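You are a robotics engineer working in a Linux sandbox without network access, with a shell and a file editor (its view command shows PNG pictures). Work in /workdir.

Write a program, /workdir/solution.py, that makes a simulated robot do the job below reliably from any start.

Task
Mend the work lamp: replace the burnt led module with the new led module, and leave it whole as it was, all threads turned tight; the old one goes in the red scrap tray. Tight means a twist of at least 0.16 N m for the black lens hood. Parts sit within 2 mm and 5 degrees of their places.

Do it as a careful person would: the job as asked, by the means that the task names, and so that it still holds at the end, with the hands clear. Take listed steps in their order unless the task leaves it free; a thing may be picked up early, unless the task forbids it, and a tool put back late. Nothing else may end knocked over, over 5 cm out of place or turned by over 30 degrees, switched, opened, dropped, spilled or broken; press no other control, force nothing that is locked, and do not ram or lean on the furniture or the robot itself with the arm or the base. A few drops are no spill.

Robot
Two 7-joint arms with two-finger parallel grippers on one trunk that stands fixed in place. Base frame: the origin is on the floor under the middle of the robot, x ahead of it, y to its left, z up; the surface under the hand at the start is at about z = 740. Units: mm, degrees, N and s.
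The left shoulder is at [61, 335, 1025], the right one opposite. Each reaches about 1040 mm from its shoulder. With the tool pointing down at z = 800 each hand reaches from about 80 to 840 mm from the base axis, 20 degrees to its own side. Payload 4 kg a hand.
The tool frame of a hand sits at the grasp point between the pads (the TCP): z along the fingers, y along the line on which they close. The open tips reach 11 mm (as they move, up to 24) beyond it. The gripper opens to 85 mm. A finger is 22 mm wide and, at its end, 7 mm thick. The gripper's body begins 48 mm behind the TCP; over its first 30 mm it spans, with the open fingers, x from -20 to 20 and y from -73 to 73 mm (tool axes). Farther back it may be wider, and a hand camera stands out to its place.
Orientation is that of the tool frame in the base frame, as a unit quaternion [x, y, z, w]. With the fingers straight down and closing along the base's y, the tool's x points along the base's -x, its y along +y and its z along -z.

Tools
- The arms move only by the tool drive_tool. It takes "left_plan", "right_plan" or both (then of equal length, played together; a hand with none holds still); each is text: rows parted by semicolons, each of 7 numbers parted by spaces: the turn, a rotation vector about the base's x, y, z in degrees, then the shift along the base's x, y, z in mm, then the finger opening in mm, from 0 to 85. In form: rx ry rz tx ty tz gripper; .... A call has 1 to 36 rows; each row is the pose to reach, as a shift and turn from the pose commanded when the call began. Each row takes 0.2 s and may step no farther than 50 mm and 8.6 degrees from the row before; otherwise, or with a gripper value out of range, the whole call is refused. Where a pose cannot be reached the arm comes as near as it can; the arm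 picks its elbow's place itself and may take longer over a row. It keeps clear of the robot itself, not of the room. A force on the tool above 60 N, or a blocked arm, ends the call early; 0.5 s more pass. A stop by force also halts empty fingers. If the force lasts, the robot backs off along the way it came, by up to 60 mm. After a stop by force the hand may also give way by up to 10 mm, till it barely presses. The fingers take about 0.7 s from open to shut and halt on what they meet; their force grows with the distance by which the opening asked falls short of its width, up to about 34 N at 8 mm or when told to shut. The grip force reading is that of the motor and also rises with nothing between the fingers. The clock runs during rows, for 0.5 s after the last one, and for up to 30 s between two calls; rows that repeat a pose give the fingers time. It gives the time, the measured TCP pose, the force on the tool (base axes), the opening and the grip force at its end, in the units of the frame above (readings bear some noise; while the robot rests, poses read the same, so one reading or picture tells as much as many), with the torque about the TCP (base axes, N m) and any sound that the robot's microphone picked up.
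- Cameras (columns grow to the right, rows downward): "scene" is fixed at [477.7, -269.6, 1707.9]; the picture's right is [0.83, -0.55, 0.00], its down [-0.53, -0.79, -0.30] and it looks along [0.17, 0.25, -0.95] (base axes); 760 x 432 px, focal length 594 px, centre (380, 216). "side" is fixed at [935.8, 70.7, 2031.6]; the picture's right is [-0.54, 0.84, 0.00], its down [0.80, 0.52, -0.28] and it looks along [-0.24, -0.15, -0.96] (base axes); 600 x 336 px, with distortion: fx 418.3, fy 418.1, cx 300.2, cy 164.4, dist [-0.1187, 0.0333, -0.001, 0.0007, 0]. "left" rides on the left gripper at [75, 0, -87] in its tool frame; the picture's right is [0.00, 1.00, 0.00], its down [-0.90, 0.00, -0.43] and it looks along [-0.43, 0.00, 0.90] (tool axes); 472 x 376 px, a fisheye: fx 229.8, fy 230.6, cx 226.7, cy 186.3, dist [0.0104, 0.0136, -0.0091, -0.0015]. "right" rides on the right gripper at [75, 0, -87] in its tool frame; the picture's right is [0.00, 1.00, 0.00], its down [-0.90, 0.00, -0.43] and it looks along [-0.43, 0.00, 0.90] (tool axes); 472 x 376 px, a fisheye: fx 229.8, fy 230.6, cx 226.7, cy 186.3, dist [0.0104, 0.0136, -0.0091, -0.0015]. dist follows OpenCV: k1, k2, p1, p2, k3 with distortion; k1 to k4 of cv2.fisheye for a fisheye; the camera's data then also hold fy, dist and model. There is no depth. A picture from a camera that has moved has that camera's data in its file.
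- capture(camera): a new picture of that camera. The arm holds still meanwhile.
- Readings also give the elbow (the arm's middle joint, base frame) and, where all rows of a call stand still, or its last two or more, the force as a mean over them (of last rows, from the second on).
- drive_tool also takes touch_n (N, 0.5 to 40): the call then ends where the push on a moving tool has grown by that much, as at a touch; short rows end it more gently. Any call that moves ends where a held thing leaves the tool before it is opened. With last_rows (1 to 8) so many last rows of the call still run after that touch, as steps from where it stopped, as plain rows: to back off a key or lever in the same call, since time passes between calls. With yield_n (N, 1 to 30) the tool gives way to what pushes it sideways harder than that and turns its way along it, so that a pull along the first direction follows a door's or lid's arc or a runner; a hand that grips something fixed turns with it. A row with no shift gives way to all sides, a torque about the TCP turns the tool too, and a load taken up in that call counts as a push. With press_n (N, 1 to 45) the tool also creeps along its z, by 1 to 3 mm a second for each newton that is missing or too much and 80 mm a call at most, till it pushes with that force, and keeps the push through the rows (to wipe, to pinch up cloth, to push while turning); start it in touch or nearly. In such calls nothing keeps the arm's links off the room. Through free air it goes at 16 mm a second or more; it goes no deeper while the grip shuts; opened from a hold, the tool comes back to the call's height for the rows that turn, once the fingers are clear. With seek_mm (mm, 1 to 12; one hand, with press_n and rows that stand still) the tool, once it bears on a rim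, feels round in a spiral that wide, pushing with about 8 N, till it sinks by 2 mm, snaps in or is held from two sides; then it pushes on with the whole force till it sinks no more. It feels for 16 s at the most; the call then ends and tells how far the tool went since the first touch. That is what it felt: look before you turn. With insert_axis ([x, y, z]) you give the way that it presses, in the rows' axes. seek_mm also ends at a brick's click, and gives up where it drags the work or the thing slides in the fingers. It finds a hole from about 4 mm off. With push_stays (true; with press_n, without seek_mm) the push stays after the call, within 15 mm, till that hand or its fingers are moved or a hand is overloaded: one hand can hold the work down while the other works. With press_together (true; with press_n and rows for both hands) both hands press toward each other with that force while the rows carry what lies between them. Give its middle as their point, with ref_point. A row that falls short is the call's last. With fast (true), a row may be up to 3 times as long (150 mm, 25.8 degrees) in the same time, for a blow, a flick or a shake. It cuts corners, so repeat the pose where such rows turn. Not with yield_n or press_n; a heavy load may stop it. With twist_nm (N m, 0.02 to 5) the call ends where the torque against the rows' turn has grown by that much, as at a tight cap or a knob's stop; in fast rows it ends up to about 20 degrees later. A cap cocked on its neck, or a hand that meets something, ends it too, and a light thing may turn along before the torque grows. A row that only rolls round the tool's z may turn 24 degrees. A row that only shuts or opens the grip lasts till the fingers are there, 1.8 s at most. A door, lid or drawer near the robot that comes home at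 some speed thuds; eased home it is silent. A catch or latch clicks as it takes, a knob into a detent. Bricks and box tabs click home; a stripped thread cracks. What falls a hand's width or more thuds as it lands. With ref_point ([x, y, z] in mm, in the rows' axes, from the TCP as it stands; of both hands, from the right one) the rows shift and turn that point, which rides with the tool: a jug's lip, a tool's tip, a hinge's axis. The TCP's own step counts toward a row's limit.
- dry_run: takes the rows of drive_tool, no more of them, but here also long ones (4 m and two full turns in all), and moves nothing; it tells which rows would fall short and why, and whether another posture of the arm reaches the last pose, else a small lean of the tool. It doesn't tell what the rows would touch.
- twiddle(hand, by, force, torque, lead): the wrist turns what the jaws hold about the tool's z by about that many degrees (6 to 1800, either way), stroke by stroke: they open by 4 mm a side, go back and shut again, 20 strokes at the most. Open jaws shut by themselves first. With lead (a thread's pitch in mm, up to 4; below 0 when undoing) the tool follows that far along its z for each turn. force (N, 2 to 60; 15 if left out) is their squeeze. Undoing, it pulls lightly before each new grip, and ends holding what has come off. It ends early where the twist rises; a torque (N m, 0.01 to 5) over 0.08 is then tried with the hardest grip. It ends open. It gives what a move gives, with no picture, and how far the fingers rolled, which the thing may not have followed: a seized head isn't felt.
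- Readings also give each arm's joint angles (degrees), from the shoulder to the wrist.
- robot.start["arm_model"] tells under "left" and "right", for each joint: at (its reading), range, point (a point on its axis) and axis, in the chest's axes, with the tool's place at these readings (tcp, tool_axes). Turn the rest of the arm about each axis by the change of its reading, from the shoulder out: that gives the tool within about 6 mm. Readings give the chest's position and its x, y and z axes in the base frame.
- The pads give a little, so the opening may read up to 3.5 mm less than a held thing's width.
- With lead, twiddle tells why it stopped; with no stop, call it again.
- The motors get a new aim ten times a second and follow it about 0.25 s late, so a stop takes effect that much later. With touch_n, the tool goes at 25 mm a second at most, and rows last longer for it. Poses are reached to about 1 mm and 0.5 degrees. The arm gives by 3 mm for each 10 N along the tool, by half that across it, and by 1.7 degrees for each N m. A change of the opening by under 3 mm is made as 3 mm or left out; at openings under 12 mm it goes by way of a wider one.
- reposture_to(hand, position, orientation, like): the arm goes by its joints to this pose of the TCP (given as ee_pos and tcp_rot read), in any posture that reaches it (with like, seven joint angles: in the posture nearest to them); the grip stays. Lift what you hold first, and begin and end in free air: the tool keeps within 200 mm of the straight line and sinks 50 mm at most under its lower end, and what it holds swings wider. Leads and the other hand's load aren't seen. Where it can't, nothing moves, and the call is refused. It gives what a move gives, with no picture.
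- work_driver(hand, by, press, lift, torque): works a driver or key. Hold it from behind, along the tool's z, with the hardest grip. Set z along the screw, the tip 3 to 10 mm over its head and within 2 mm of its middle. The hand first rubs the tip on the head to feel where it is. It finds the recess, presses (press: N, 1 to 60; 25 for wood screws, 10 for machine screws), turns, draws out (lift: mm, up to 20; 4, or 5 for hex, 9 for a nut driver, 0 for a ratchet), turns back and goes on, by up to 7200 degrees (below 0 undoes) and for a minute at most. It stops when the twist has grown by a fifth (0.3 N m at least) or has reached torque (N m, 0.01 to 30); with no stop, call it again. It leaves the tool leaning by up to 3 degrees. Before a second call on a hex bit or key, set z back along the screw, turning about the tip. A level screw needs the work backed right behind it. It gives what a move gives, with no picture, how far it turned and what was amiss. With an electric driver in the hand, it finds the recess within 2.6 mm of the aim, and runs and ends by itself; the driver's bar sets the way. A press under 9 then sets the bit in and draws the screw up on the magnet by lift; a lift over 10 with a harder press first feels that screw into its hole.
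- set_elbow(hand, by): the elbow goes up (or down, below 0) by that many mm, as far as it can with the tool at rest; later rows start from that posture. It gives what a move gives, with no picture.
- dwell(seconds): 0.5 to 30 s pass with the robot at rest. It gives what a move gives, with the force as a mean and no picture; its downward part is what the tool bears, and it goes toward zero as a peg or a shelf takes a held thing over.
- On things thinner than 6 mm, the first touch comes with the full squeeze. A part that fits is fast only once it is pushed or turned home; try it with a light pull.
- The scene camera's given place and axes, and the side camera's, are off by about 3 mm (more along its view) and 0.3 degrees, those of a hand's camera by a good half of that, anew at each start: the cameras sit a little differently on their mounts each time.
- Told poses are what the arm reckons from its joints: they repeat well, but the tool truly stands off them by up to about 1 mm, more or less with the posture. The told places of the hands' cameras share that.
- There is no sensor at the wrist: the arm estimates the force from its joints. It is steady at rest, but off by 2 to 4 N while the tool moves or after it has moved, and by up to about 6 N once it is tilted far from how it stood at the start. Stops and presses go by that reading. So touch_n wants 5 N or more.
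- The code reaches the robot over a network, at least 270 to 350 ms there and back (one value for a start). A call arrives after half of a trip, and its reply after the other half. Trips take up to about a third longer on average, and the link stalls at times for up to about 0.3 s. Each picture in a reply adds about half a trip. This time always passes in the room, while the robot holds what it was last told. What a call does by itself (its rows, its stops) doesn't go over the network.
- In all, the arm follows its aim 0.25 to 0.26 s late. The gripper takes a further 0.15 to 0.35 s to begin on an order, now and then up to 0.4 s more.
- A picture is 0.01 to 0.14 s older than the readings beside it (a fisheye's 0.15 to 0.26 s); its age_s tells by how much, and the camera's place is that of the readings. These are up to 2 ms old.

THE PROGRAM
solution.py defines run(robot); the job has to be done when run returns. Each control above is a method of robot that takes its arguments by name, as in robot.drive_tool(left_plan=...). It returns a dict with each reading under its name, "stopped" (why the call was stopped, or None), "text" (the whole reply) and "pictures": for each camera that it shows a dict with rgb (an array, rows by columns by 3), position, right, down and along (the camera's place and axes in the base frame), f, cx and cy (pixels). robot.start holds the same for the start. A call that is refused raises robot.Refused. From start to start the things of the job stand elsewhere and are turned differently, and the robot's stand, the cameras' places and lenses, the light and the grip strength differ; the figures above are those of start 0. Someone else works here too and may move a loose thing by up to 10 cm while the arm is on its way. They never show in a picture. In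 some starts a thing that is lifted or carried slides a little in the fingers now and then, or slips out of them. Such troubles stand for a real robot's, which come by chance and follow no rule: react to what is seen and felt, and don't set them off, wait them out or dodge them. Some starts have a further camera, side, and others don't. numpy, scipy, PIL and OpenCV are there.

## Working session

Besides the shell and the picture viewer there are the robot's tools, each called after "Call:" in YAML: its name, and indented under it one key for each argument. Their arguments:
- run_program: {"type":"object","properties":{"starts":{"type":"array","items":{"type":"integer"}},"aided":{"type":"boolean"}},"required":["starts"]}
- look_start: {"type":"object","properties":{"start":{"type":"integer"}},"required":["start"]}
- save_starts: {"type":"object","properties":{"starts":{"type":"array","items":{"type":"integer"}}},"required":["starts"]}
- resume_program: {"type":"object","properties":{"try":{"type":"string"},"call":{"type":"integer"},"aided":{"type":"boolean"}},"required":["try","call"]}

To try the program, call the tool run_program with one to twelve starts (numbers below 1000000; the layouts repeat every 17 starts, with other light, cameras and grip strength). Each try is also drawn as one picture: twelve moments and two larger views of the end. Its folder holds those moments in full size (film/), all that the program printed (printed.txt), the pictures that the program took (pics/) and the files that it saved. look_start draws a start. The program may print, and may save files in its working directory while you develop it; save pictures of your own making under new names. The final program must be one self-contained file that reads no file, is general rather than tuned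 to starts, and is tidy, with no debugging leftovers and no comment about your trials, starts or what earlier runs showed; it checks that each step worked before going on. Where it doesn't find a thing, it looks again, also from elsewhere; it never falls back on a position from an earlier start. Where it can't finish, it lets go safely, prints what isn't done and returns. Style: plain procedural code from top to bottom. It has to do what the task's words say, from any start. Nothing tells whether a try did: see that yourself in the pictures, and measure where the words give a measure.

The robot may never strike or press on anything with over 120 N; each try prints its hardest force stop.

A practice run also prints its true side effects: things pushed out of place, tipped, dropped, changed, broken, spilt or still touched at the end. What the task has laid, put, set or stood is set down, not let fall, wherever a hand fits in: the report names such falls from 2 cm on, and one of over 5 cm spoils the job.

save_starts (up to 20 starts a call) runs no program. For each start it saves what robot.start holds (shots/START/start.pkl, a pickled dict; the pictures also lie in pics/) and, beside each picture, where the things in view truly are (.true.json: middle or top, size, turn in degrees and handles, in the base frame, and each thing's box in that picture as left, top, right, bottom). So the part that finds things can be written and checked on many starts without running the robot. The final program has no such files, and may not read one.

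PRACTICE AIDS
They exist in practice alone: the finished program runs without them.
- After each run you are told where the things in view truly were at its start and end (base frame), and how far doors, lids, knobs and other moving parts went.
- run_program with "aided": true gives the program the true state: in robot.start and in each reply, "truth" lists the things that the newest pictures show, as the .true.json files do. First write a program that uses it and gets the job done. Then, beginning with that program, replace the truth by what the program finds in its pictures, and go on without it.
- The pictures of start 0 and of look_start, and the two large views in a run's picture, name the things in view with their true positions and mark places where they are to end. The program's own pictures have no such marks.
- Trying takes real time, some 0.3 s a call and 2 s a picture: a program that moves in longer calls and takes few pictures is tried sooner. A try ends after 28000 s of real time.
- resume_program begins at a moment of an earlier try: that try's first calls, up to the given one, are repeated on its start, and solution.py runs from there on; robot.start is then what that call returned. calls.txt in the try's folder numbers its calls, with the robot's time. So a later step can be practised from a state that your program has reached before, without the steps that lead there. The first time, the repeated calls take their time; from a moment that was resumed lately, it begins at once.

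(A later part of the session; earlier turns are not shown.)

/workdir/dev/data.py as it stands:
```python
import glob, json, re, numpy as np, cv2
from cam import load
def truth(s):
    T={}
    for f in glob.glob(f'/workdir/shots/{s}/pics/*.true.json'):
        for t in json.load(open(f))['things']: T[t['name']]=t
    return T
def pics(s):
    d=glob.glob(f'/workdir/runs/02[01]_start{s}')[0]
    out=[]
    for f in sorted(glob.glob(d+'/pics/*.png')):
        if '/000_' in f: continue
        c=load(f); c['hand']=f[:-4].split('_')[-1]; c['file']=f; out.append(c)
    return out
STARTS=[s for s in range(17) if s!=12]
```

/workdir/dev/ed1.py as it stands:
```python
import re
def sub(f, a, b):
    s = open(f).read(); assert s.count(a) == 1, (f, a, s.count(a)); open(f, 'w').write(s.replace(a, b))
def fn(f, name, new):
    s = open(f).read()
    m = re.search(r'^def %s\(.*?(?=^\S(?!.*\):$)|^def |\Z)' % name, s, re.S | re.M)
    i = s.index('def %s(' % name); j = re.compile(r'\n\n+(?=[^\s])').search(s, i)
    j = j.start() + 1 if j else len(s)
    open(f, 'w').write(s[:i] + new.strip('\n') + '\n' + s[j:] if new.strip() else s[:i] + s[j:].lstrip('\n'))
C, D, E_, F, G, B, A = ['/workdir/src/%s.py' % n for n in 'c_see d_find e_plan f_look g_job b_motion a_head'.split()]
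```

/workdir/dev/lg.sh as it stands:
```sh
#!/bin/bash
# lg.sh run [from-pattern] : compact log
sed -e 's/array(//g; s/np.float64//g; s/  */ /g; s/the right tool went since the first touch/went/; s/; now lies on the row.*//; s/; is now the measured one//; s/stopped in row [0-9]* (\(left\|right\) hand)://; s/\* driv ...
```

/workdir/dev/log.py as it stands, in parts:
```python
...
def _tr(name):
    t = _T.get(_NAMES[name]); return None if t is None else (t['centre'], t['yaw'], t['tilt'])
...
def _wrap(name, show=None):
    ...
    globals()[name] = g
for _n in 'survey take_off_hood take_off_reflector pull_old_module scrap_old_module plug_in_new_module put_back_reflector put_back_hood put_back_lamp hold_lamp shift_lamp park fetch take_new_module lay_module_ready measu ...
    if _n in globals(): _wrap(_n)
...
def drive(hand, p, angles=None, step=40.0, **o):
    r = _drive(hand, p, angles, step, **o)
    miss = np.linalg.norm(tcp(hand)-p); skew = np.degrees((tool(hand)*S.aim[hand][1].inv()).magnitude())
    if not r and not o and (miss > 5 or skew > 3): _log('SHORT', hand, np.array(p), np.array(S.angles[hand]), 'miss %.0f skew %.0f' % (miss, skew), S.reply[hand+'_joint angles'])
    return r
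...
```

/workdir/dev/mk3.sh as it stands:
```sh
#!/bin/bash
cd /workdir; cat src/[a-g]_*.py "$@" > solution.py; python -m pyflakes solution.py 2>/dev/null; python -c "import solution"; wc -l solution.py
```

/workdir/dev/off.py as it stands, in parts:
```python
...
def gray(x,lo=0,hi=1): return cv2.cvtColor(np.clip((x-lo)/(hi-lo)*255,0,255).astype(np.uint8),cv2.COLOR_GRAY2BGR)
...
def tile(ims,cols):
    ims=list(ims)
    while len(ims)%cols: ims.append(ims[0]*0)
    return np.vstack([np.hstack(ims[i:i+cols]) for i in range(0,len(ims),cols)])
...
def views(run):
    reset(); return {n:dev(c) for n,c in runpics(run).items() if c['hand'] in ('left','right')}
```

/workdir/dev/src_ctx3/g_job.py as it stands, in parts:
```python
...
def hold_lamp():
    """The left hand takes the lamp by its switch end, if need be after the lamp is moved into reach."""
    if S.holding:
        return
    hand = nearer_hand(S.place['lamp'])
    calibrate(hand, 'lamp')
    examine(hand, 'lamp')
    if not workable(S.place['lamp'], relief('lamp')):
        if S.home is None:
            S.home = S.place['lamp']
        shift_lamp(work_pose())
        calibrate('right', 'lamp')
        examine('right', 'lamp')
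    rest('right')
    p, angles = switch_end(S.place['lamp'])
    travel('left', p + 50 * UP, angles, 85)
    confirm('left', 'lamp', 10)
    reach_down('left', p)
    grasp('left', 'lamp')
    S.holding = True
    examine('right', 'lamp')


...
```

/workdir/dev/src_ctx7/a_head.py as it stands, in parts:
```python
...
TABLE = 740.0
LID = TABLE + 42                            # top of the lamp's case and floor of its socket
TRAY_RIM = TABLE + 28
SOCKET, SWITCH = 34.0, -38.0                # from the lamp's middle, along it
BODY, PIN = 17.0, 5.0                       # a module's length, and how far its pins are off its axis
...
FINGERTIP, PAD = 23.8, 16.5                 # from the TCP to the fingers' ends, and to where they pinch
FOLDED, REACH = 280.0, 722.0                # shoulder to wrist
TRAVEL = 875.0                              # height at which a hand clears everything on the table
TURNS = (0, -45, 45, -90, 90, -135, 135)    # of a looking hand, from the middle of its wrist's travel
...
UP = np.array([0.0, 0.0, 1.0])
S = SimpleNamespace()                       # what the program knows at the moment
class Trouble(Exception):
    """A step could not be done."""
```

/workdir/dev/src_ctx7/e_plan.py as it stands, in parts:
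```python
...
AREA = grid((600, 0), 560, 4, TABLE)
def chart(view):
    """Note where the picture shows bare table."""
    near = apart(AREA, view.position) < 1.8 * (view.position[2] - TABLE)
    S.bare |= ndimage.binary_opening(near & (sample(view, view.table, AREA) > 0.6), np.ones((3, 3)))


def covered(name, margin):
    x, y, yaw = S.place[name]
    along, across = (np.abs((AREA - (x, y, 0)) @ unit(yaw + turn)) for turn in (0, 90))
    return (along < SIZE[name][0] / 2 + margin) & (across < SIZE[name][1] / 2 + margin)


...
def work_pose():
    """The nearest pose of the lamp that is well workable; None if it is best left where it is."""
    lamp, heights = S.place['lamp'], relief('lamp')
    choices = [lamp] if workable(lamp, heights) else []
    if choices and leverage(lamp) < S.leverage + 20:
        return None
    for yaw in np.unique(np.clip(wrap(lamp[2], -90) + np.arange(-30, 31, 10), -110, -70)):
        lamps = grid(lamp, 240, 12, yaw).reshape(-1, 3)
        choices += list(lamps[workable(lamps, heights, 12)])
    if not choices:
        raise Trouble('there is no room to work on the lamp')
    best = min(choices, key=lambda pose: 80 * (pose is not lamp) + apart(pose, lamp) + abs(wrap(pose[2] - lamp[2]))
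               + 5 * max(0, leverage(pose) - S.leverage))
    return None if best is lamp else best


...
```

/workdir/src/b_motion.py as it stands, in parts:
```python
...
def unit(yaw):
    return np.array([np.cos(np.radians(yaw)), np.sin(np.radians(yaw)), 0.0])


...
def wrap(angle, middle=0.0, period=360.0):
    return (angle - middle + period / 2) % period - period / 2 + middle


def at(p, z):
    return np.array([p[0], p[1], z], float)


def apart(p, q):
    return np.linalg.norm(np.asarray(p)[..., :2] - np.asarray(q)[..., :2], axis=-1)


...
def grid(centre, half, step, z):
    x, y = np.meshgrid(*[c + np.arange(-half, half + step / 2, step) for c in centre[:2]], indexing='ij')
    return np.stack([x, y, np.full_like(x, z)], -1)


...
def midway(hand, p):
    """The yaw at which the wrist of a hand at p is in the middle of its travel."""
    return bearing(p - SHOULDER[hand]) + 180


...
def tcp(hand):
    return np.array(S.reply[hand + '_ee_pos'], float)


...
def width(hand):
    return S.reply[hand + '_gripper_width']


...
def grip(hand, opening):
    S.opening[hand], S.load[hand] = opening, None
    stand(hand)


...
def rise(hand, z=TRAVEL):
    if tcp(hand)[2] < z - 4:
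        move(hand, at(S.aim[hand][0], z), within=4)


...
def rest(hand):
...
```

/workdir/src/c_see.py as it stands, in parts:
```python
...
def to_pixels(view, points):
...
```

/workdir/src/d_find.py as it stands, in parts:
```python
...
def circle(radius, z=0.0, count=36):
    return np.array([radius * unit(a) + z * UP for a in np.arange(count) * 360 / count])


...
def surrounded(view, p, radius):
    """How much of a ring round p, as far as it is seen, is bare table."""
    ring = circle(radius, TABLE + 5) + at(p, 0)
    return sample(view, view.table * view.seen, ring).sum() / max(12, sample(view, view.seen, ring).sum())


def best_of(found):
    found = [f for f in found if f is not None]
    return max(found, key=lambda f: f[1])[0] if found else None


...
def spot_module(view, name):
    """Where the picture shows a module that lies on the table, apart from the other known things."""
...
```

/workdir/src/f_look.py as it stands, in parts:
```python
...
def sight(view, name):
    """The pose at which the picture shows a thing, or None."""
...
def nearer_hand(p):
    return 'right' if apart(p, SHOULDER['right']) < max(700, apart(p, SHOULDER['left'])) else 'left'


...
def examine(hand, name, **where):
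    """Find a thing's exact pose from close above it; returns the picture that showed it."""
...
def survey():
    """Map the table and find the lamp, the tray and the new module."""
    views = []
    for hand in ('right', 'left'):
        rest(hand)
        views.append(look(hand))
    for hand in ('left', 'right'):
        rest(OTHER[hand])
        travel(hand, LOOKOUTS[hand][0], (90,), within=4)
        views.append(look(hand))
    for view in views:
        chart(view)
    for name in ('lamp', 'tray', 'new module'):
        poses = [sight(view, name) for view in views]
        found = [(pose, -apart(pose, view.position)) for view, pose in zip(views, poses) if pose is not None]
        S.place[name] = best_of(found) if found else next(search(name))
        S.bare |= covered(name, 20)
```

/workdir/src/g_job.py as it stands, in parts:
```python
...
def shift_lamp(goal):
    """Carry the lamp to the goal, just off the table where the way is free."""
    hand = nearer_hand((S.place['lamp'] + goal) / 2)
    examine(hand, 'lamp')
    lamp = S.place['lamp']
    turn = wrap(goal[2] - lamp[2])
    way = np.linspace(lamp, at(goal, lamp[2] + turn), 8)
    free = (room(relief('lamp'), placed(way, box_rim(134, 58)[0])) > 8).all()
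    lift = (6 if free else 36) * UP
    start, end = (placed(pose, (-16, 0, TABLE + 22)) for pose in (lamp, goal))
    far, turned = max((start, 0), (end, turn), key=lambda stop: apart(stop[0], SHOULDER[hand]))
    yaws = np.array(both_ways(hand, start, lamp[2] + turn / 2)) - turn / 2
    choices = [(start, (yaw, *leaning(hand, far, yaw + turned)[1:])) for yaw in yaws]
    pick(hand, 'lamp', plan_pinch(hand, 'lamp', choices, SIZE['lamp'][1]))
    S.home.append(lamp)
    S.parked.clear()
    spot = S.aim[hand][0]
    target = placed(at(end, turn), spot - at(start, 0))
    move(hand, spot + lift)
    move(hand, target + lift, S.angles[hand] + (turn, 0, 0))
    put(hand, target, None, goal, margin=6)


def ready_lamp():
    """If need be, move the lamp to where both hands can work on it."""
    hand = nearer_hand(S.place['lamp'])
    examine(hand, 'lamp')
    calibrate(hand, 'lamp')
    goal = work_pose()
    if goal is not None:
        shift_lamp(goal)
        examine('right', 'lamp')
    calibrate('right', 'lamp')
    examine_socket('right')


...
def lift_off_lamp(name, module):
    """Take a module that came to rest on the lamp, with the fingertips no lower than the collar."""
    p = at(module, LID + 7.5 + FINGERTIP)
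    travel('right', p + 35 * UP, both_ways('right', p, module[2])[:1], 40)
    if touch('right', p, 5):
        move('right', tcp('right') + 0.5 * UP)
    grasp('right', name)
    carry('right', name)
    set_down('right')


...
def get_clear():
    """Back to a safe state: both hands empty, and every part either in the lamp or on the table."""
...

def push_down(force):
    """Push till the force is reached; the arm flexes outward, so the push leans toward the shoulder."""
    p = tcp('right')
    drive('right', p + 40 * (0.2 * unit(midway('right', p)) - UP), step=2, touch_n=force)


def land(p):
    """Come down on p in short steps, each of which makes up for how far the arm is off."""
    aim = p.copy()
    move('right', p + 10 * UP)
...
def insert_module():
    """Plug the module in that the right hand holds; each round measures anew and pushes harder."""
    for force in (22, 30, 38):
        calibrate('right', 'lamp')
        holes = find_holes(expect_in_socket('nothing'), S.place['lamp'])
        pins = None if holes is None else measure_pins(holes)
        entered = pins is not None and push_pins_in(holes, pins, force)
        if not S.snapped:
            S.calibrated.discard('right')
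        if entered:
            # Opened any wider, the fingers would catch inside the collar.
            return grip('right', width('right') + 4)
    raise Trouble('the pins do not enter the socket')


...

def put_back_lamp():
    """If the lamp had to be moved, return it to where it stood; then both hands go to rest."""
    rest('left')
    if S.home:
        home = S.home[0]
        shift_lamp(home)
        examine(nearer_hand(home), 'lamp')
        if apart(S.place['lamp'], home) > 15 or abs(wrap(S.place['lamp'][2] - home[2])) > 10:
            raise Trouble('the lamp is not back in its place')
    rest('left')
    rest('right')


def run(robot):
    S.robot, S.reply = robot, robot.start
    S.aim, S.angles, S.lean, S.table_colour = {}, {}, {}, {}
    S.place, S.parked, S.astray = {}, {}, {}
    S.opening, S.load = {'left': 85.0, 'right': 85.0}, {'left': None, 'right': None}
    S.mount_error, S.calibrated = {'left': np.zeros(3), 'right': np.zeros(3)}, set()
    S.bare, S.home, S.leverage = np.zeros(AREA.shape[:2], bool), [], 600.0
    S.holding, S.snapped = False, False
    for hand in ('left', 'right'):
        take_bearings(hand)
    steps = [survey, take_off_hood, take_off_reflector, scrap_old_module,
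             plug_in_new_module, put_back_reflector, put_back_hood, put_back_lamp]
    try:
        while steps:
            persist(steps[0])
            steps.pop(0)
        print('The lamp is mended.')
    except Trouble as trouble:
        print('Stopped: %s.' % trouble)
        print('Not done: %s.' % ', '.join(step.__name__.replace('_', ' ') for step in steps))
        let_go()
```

```bash
cd /workdir/dev && cat > ed2.py <<'EOF'
from ed1 import *
fn(G, 'push_down', '''
def push_down(force):
    """Push into the socket with that force and ease off again; the fingertips stay out of the collar."""
    p = tcp('right')
    # Under the load the arm gives, and flexes outward: the aim lies deeper and leans toward the shoulder.
    depth = p[2] - (COLLAR + FINGERTIP) + GIVE * force
    if not drive('right', p + depth * (0.2 * unit(midway('right', p)) - UP), step=2, touch_n=force):
        drive('right', tcp('right'))
''')
sub(G, """            # Opened any wider, the fingers would catch inside the collar.
            return grip('right', width('right') + 4)
""", """            # In two steps, lest the fingers catch on the collar.
            grip('right', width('right') + 4)
            rise('right', tcp('right')[2] + 10)
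            return grip('right', 85)
""")
sub(A, """TRAY_RIM = TABLE + 28
""", """COLLAR, TRAY_RIM = LID + 8, TABLE + 28      # rims of the socket and of the tray
""")
sub(A, """TRAVEL = 875.0 """, """GIVE = 0.3                                  # of an arm along its tool, for each newton
TRAVEL = 875.0 """)
sub(G, "p = at(module, LID + 7.5 + FINGERTIP)", "p = at(module, COLLAR - 0.5 + FINGERTIP)")
sub(E_, "grid(lamp, 240, 12, yaw)", "grid(lamp, 420, 12, yaw)")
sub(G, """    S.home.append(lamp)
""", "")
fn(G, 'put_back_lamp', '''
def put_back_lamp():
    """If the lamp was moved, return it to where it stood; then both hands go to rest."""
    rest('left')
    for _ in range(3):
        examine(nearer_hand(S.place['lamp']), 'lamp')
        if apart(S.place['lamp'], S.home) < 15 and abs(wrap(S.place['lamp'][2] - S.home[2])) < 10:
            return get_clear()
        shift_lamp(S.home)
    raise Trouble('the lamp is not back in its place')
''')
sub(G, "S.bare, S.home, S.leverage = np.zeros(AREA.shape[:2], bool), [], 600.0", "S.bare, S.home, S.leverage = np.zeros(AREA.shape[:2], bool), None, 600.0")
sub(F, """        S.bare |= covered(name, 20)
""", """        S.bare |= covered(name, 20)
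    S.home = S.place['lamp']
""")
EOF
python ed2.py; cd ..; grep -n "S.place\['lamp'\]\[\|S.place\[name\]\[" src/*.py; dev/mk3.sh dev/log.py; python - <<'EOF'
import sys; sys.path.insert(0, '/workdir/dev')
from off import *
import time
for run in ('064_start102', '064_start104', '064_start107', '064_start108', '064_start103', '063_start81', '063_start79', '063_start82'):
    V = views(run); S.bare[:] = False; S.place = {}; vs = [V[n] for n in sorted(V)[:4]]
    for v in vs: chart(v)
    for name in ('lamp', 'tray', 'new module'):
        poses = [sight(v, name) for v in vs]
        S.place[name] = best_of([(p, -apart(p, v.position)) for v, p in zip(vs, poses) if p is not None]); S.bare |= covered(name, 20)
    S.leverage = 600; t = time.process_time(); g = work_pose()
    print(run, S.place['lamp'], g, '%.2f s' % (time.process_time() - t))
EOF
```

```text
src/g_job.py:597:        if apart(S.place['lamp'], S.home) < 15 and abs(wrap(S.place['lamp'][2] - S.home[2])) < 10:
1674 solution.py
064_start102 [ 728.41 -156.54  -61.61] [ 512.41 -156.54  -91.61] 0.11 s
064_start104 [ 512.6   -72.53 -174.28] [ 512.6   -72.53 -110.  ] 0.04 s
064_start107 [ 651.38   94.66 -117.33] [627.38  -1.34 -87.33] 0.12 s
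064_start108 [ 614.21  -71.31 -134.98] [ 566.21  -95.31 -104.98] 0.06 s
064_start103 [ 561.42 -175.26  -69.16] None 0.01 s
063_start81 [ 723.38  -83.   -104.84] [675.38 -95.   -74.84] 0.14 s
063_start79 [ 673.59   87.04 -116.7 ] [625.59  39.04 -96.7 ] 0.12 s
063_start82 [ 625.27 -150.67 -102.39] [ 625.27 -150.67  -82.39] 0.16 s
```

```bash
cd /workdir/dev && cat > ed2.py <<'EOF'
from ed1 import *
sub(F, """    S.home = S.place['lamp']
""", "")
sub(G, """    goal = work_pose()
""", """    if S.home is None:
        S.home = S.place['lamp']
    goal = work_pose()
""")
EOF
python ed2.py; cd ..; cat >> dev/log.py <<'EOF'
_wrap('push_down', lambda r, f: (tcp('right'), _tr('new module')))
EOF
dev/mk3.sh dev/log.py
```

```text
1676 solution.py
```

Call:
run_program:
  starts: [109,105,84,85,86,87,88,89]
  aided: true

```text
start 109: the program ran to its end; ended at 906 s after 363 calls; force stops 0; side effects: none; picture: runs/068_start109/film.png
truly, at the start (base frame, mm): yellow lamp body middle [459.0, -69.0, 765.0], turned -85.0 degrees; reflector middle [462.0, -102.0, 797.0], turned -85.0 degrees; lens middle [462.0, -102.0, 818.0], turned -85.0 degrees; new led module middle [659.0, -335.0, 750.0], turned -30.0 degrees; black lens hood middle [462.0, -102.0, 801.0], turned -85.0 degrees; burnt led module middle [462.0, -102.0, 788.0], turned -85.0 degrees; scrap tray top [692.0, 63.0, 744.0], turned -28.0 degrees; red scrap tray middle [692.0, 63.0, 754.0], turned -28.0 degrees; work lamp leaflet middle [844.0, -293.0, 873.0], turned -96.0 degrees
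truly, at the end (base frame, mm): yellow lamp body middle [465.0, -64.0, 765.0], turned -88.0 degrees; reflector middle [466.0, -97.0, 797.0], turned -73.0 degrees; lens middle [465.0, -97.0, 818.0], turned -71.0 degrees; new led module middle [466.0, -98.0, 788.0], turned 92.0 degrees; black lens hood middle [466.0, -98.0, 801.0], turned -110.0 degrees; burnt led module middle [704.0, 67.0, 754.0], turned -75.0 degrees; scrap tray top [692.0, 63.0, 744.0], turned -28.0 degrees; work lamp leaflet middle [844.0, -293.0, 873.0], turned -96.0 degrees
Trouble: the new module is no longer where it was.
The lamp is mended.

start 105: the program ran to its end; ended at 916 s after 393 calls; force stops 0; side effects: none; picture: runs/068_start105/film.png
truly, at the start (base frame, mm): yellow lamp body middle [555.0, -85.0, 765.0], turned -113.0 degrees; reflector middle [542.0, -117.0, 797.0], turned -113.0 degrees; lens middle [542.0, -117.0, 818.0], turned -113.0 degrees; new led module middle [421.0, -361.0, 750.0], turned 148.0 degrees; black lens hood middle [542.0, -117.0, 801.0], turned -113.0 degrees; burnt led module middle [542.0, -117.0, 788.0], turned -113.0 degrees; scrap tray top [448.0, 121.0, 744.0], turned -94.0 degrees; red scrap tray middle [448.0, 121.0, 754.0], turned -94.0 degrees; work lamp leaflet middle [766.0, -286.0, 873.0], turned -91.0 degrees
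truly, at the end (base frame, mm): yellow lamp body middle [559.0, -84.0, 765.0], turned -112.0 degrees; reflector middle [547.0, -115.0, 797.0], turned -132.0 degrees; lens middle [546.0, -115.0, 818.0], turned -117.0 degrees; new led module middle [547.0, -116.0, 788.0], turned 68.0 degrees; black lens hood middle [547.0, -116.0, 801.0], turned -166.0 degrees; burnt led module middle [463.0, 113.0, 754.0], turned 95.0 degrees; scrap tray top [449.0, 121.0, 744.0], turned -94.0 degrees; work lamp leaflet middle [766.0, -286.0, 873.0], turned -91.0 degrees; red scrap tray middle [449.0, 121.0, 754.0], turned -94.0 degrees; returns carton middle [865.0, 370.0, 795.0], turned -84.0 degrees
Trouble: the hood slipped out of the right hand.
The lamp is mended.

start 84: the program ran to its end; ended at 1113 s after 536 calls; force stops 0; side effects: none; picture: runs/068_start84/film.png
truly, at the start (base frame, mm): yellow lamp body middle [597.0, 84.0, 765.0], turned -106.0 degrees; reflector middle [588.0, 52.0, 797.0], turned -106.0 degrees; lens middle [588.0, 52.0, 818.0], turned -106.0 degrees; new led module middle [501.0, -67.0, 750.0], turned 130.0 degrees; black lens hood middle [588.0, 52.0, 801.0], turned -106.0 degrees; burnt led module middle [588.0, 52.0, 788.0], turned -106.0 degrees; scrap tray top [502.0, 267.0, 744.0], turned -88.0 degrees; red scrap tray middle [502.0, 267.0, 754.0], turned -88.0 degrees; work lamp leaflet middle [777.0, 57.0, 873.0], turned -84.0 degrees
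truly, at the end (base frame, mm): yellow lamp body middle [597.0, 89.0, 765.0], turned -106.0 degrees; reflector middle [589.0, 56.0, 797.0], turned -117.0 degrees; lens middle [589.0, 55.0, 818.0], turned -116.0 degrees; new led module middle [588.0, 56.0, 788.0], turned 74.0 degrees; black lens hood middle [588.0, 56.0, 801.0], turned -138.0 degrees; burnt led module middle [511.0, 267.0, 754.0], turned 117.0 degrees; scrap tray top [502.0, 267.0, 744.0], turned -88.0 degrees; red scrap tray middle [502.0, 267.0, 754.0], turned -88.0 degrees; returns carton middle [865.0, 470.0, 795.0], turned -84.0 degrees
Trouble: the old module slipped out of the left hand.
The lamp is mended.

start 85: the program ran to its end; ended at 854 s after 362 calls; force stops 0; side effects: none; picture: runs/068_start85/film.png
truly, at the start (base frame, mm): yellow lamp body middle [729.0, -153.0, 765.0], turned -62.0 degrees; reflector middle [745.0, -183.0, 797.0], turned -62.0 degrees; lens middle [745.0, -183.0, 818.0], turned -62.0 degrees; new led module middle [588.0, -144.0, 750.0], turned -157.0 degrees; black lens hood middle [745.0, -183.0, 801.0], turned -62.0 degrees; burnt led module middle [745.0, -183.0, 788.0], turned -62.0 degrees; scrap tray top [598.0, 127.0, 744.0], turned -103.0 degrees; red scrap tray middle [598.0, 127.0, 754.0], turned -103.0 degrees
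truly, at the end (base frame, mm): yellow lamp body middle [729.0, -150.0, 765.0], turned -62.0 degrees; reflector middle [745.0, -181.0, 797.0], turned -43.0 degrees; lens middle [745.0, -181.0, 818.0], turned -43.0 degrees; new led module middle [745.0, -180.0, 788.0], turned 118.0 degrees; black lens hood middle [745.0, -180.0, 801.0], turned -94.0 degrees; burnt led module middle [612.0, 114.0, 754.0], turned 102.0 degrees; scrap tray top [598.0, 127.0, 744.0], turned -103.0 degrees; red scrap tray middle [598.0, 127.0, 754.0], turned -103.0 degrees
The lamp is mended.

start 86: the program ran to its end; ended at 930 s after 391 calls; force stops 0; side effects: none; picture: runs/068_start86/film.png
truly, at the start (base frame, mm): yellow lamp body middle [560.0, -173.0, 765.0], turned -69.0 degrees; reflector middle [572.0, -204.0, 797.0], turned -69.0 degrees; lens middle [572.0, -204.0, 818.0], turned -69.0 degrees; new led module middle [299.0, -96.0, 750.0], turned 73.0 degrees; black lens hood middle [572.0, -204.0, 801.0], turned -69.0 degrees; burnt led module middle [572.0, -204.0, 788.0], turned -69.0 degrees; scrap tray top [390.0, 67.0, 744.0], turned -54.0 degrees; red scrap tray middle [390.0, 67.0, 754.0], turned -54.0 degrees
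truly, at the end (base frame, mm): yellow lamp body middle [563.0, -169.0, 765.0], turned -70.0 degrees; reflector middle [574.0, -202.0, 797.0], turned -77.0 degrees; lens middle [574.0, -202.0, 818.0], turned -76.0 degrees; new led module middle [574.0, -201.0, 788.0], turned 110.0 degrees; black lens hood middle [574.0, -201.0, 801.0], turned -110.0 degrees; burnt led module middle [405.0, 66.0, 754.0], turned -98.0 degrees; scrap tray top [390.0, 67.0, 744.0], turned -54.0 degrees; work lamp leaflet middle [774.0, -204.0, 873.0], turned -101.0 degrees; returns carton middle [815.0, 320.0, 795.0], turned -84.0 degrees; red scrap tray middle [390.0, 67.0, 754.0], turned -54.0 degrees
truly, parts that move: light switch rocker turns from -7 (shut) to 7 (open) degrees: 7 at the start, 7 to 7 on the way, 7 at the end
Trouble: the hood is no longer where it was.
The lamp is mended.

start 87: the program ran to its end; ended at 883 s after 365 calls; force stops 0; side effects: none; picture: runs/068_start87/film.png
truly, at the start (base frame, mm): yellow lamp body middle [510.0, -70.0, 765.0], turned -174.0 degrees; reflector middle [476.0, -73.0, 797.0], turned -174.0 degrees; lens middle [476.0, -73.0, 818.0], turned -174.0 degrees; new led module middle [663.0, -284.0, 750.0], turned -154.0 degrees; black lens hood middle [476.0, -73.0, 801.0], turned -174.0 degrees; burnt led module middle [476.0, -73.0, 788.0], turned -174.0 degrees; scrap tray top [697.0, 29.0, 744.0], turned -124.0 degrees; red scrap tray middle [697.0, 29.0, 754.0], turned -124.0 degrees; work lamp leaflet middle [821.0, -357.0, 873.0], turned -96.0 degrees
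truly, at the end (base frame, mm): yellow lamp body middle [511.0, -68.0, 765.0], turned -173.0 degrees; reflector middle [478.0, -72.0, 797.0], turned -160.0 degrees; lens middle [477.0, -72.0, 818.0], turned -161.0 degrees; new led module middle [477.0, -72.0, 788.0], turned 7.0 degrees; black lens hood middle [477.0, -72.0, 801.0], turned 160.0 degrees; burnt led module middle [707.0, 38.0, 754.0], turned -81.0 degrees; scrap tray top [697.0, 29.0, 744.0], turned -124.0 degrees; work lamp leaflet middle [821.0, -357.0, 873.0], turned -96.0 degrees
The lamp is mended.

start 88: the program ran to its end; ended at 1016 s after 517 calls; force stops 0; side effects: none; picture: runs/068_start88/film.png
truly, at the start (base frame, mm): yellow lamp body middle [555.0, -86.0, 765.0], turned -113.0 degrees; reflector middle [542.0, -117.0, 797.0], turned -113.0 degrees; lens middle [542.0, -117.0, 818.0], turned -113.0 degrees; new led module middle [420.0, -361.0, 750.0], turned 148.0 degrees; black lens hood middle [542.0, -117.0, 801.0], turned -113.0 degrees; burnt led module middle [542.0, -117.0, 788.0], turned -113.0 degrees; scrap tray top [449.0, 121.0, 744.0], turned -94.0 degrees; red scrap tray middle [449.0, 121.0, 754.0], turned -94.0 degrees; work lamp leaflet middle [766.0, -286.0, 873.0], turned -91.0 degrees
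truly, at the end (base frame, mm): yellow lamp body middle [559.0, -87.0, 765.0], turned -112.0 degrees; reflector middle [375.0, -259.0, 755.0], turned -116.0 degrees; lens middle [375.0, -259.0, 776.0], turned -107.0 degrees; new led module middle [511.0, -236.0, 750.0], turned 35.0 degrees; black lens hood middle [400.0, -140.0, 758.0], turned -157.0 degrees; burnt led module middle [460.0, 122.0, 754.0], turned -86.0 degrees; scrap tray top [449.0, 121.0, 744.0], turned -94.0 degrees; work lamp leaflet middle [766.0, -286.0, 873.0], turned -91.0 degrees; red scrap tray middle [449.0, 121.0, 754.0], turned -94.0 degrees; returns carton middle [865.0, 370.0, 795.0], turned -84.0 degrees
Trouble: the new module slipped out of the right hand.
Trouble: the new module does not show clearly.
Trouble: the new module is nowhere to be seen.
Trouble: the new module is nowhere to be seen.
Trouble: the new module is nowhere to be seen.
Trouble: the new module is nowhere to be seen.
Trouble: the new module is nowhere to be seen.
Stopped: too many attempts.
Not done: plug in new module, put back reflector, put back hood, put back lamp.

start 89: the program ran to its end; ended at 1059 s after 469 calls; force stops 0; side effects: none; picture: runs/068_start89/film.png
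truly, at the start (base frame, mm): yellow lamp body middle [604.0, -98.0, 765.0], turned -74.0 degrees; reflector middle [613.0, -130.0, 797.0], turned -74.0 degrees; lens middle [613.0, -130.0, 818.0], turned -74.0 degrees; new led module middle [686.0, 50.0, 750.0], turned -156.0 degrees; black lens hood middle [613.0, -130.0, 801.0], turned -74.0 degrees; burnt led module middle [613.0, -130.0, 788.0], turned -74.0 degrees; scrap tray top [670.0, 302.0, 744.0], turned -119.0 degrees; red scrap tray middle [670.0, 302.0, 754.0], turned -119.0 degrees
truly, at the end (base frame, mm): yellow lamp body middle [602.0, -97.0, 765.0], turned -74.0 degrees; reflector middle [612.0, -129.0, 797.0], turned -53.0 degrees; lens middle [612.0, -128.0, 818.0], turned -52.0 degrees; new led module middle [612.0, -129.0, 788.0], turned 106.0 degrees; black lens hood middle [612.0, -129.0, 801.0], turned -119.0 degrees; burnt led module middle [676.0, 317.0, 754.0], turned -57.0 degrees; scrap tray top [670.0, 302.0, 744.0], turned -119.0 degrees; red scrap tray middle [670.0, 302.0, 754.0], turned -119.0 degrees
The lamp is mended.
```

```bash
cd /workdir && dev/lg.sh 068_start88 take_new_module | grep -v -e reposture -e calibrate | cut -c1-190 | sed -n '14,52p'; for r in runs/068_*; do echo $(basename $r) $(grep push_down $r/log.txt | sed -e 's/.*push_down \([0-9]*\) -> (array(\[[^]]* \([0-9.]*\) *\]), (\[[^]]* \([0-9]*\).0\].*/\1:\2\/\3/'); done
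```

```text
 352.0 #131 examine_lying left -> (True, [373.2, -20.1, 140.6]))
 361.4 #136 examine left new module -> ([373.6, -20. , -47. ]), 'true', ([375, -21, 750], -130, 90))
 361.4 #136 examine_lying left -> (True, [373.8, -19.9, 140.8]))
 367.9 #140 examine left new module -> ([373.9, -19.7, -42.1]), 'true', ([375, -21, 750], -130, 90))
 367.9 #140 examine_lying left -> (True, [373.8, -20.2, 140.5]))
 372.9 #144 confirm left new module -> ('true', ([375, -21, 750], -130, 90))
 377.4 #146 grasp left new module 20 -> ([382.7, -28.7, 766. ]), 19.6, 37.2)
 377.4 #146 meeting_place -> [598. 80. 875.]
 379.7 #147 held left new module [-11.3 0.4 16.5 81.5 92. ] at [383. -28. 876.]
 387.7 #150 fit_pins . 2 -> (1, [ 0.8, -14.4, 168. ]), 'true', (-12), 2)
 397.4 #154 grasp right new module -> ([598.4, 63.1, 912.8]), 20, 37.2)
 399.2 #155 insert_module
 400.9 #156 held right new module [-1.1 -0. 27.7 0. 2. ] at [599. 63. 913.]
 415.4 #160 SLID right new module [-1.6 0.1 27.2 17. 2. ] at [ 478. -149. 876.]
 417.3 #162 examine_socket right -> ([ 546.3, -118. , 0. ]), 'true', [ 546.3, -118.5, 0. ]))
 417.3 #162 uppermost . [ 559.1 -86.5 -112.2] -> nothing
 417.3 #162 find_holes . [ 559.1 -86.5 -112.2] -> ([ 546.3, -117.9, -112.2]), [ 546.3, -118. , 782. ]))
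 417.3 #162 measure_pins [ 546.3 -117.9 -112.2]
 454.6 #183 SLID right new module [ -0.3 17.1 121.4 3. 75. ] at [ 546. -118. 934.]
 454.6 #183 !! TROUBLE the new module slipped out of the right hand
 454.6 #183 get_clear
 455.3 #184 {} right [ 546.2 -117.9 934.4] F [1, 0.7, -1] w 0.0 ['heard: thud', ' the held thing left the tool']
 471.4 #190 recover new module
 476.7 #193 examine right lamp -> ([ 559.2, -87. , -112.3]), 'true', ([559, -87, 765], -112, 0))
 476.7 #193 find_loose_module . [ 559.2 -87. -112.3] -> (None, ([460, 122, 754], -86, 90), ([511, -236, 750], 35, 90))
 480.3 #197 examine_socket right -> ([ 546.3, -118.4, 0. ]), 'true', [ 546.3, -118.5, 0. ]))
 480.3 #197 uppermost . [ 559.2 -86.9 -112.3] -> nothing
 511.1 #218 search new module [671.5 -86.7 64.5] true ([511, -236, 750], 35, 90)
 553.2 #249 search new module [ 508.5 -231.9 -65.6] true ([511, -236, 750], 35, 90)
 563.5 #256 !! TROUBLE the new module does not show clearly
 563.5 #256 get_clear
 570.4 #258 plug_in_new_module
 575.4 #261 examine right lamp -> ([ 559.5, -87.1, -112.4]), 'true', ([559, -87, 765], -112, 0))
 575.4 #261 take_new_module
 575.4 #261 lay_module_flat
 598.2 #274 search new module [671.9 -87. 64.3] true ([511, -236, 750], 35, 90)
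 638.0 #298 !! TROUBLE the new module is nowhere to be seen
 638.0 #298 get_clear
 644.2 #300 plug_in_new_module
068_start105 22:822.5/795 22:819.1/791 30:824.6/788
068_start109 22:/795 22:813.1/791 30:824.5/788
068_start84 22:818.4/792 22:820.7/795 22:820.7/794 22:820.5/795 22:820.4/795 22:820.4/795 22:820.4/795 22:820.3/795 22:820.2/795 30:817.3/792 30:823.4/788
068_start85 22:819.4/792 30:824.6/788
068_start86 22:816.2/791 30:825.2/788
068_start87 22:813.6/788 30:/788
068_start88
068_start89 22:821.8/795 22:821.7/795 22:821.8/795 22:821.5/795 22:821.4/795 22:821.2/795 22:821.5/795 22:821.2/795 22:821.3/795 30:817.8/792 30:825.3/789
```

```bash
cd /workdir/dev && cat > t1.py <<'EOF'
from off import *
V = views('068_start88')
ns = [n for n in sorted(V) if 197 < n <= 262]
S.place = {'lamp': np.array([559, -87, -112.]), 'hood': np.array([400, -140, 0.]), 'reflector': np.array([375, -259, 0.])}
t = np.array([511, -236, 750.])
for n in ns: print(n, V[n].hand, V[n].position.round(), spot_module(V[n], 'new module'), 'alone %.2f' % surrounded(V[n], t, 27))
ims = []
for n in (208, 216, 252, 256):
    n = min(ns, key=lambda k: abs(k - n)); v = V[n]
    im = np.ascontiguousarray(np.asarray(v.picture['rgb'])[..., ::-1]).copy()
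    x, y = to_pixels(v, t).round().astype(int); cv2.circle(im, (int(x), int(y)), 28, (255, 0, 255), 1)
    ims.append((im, gray(v.silver)))
cv2.imwrite('/tmp/a.png', cv2.resize(tile([a for a, b in ims] + [b for a, b in ims], 4), None, fx=0.8, fy=0.8))
EOF
python t1.py
```

```text
201 right [ 546. -118.  902.] [ 510.13 -235.6    43.71] alone 0.63
205 right [ 509. -237.  902.] [293.71  18.61 -45.05] alone 0.64
209 right [293.  17. 902.] None alone 0.77
212 right [ 293.   17. 1012.] None alone 0.67
214 right [ 581. -215. 1097.] None alone 0.65
216 right [ 651. -115. 1097.] None alone 0.65
218 right [ 490. -486. 1097.] [670.57 -89.46  68.66] alone 0.61
221 right [671. -88. 902.] None alone 0.79
224 right [ 672.  -88. 1012.] [ 532.03 -243.37   -7.02] alone 0.66
227 right [ 531. -245.  902.] [297.39  29.99 -49.47] alone 0.62
231 right [296.  28. 903.] [ 403.53 -279.83  -63.58] alone 0.71
236 right [ 404. -282.  899.] None alone 0.00
239 right [ 404. -282. 1010.] [ 285.52 -154.8   -41.04] alone 0.33
242 right [ 284. -156.  896.] None alone 0.00
247 right [ 285. -156.  992.] None alone 0.00
249 right [ 561. -385. 1097.] [ 509.59 -230.68  -65.56] alone 0.57
252 right [ 508. -232.  902.] [294.34  19.47 -45.14] alone 0.64
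256 right [294.  17. 902.] None alone 0.77
261 right [560. -88. 937.] [ 511.77 -235.18   55.85] alone 0.65
```

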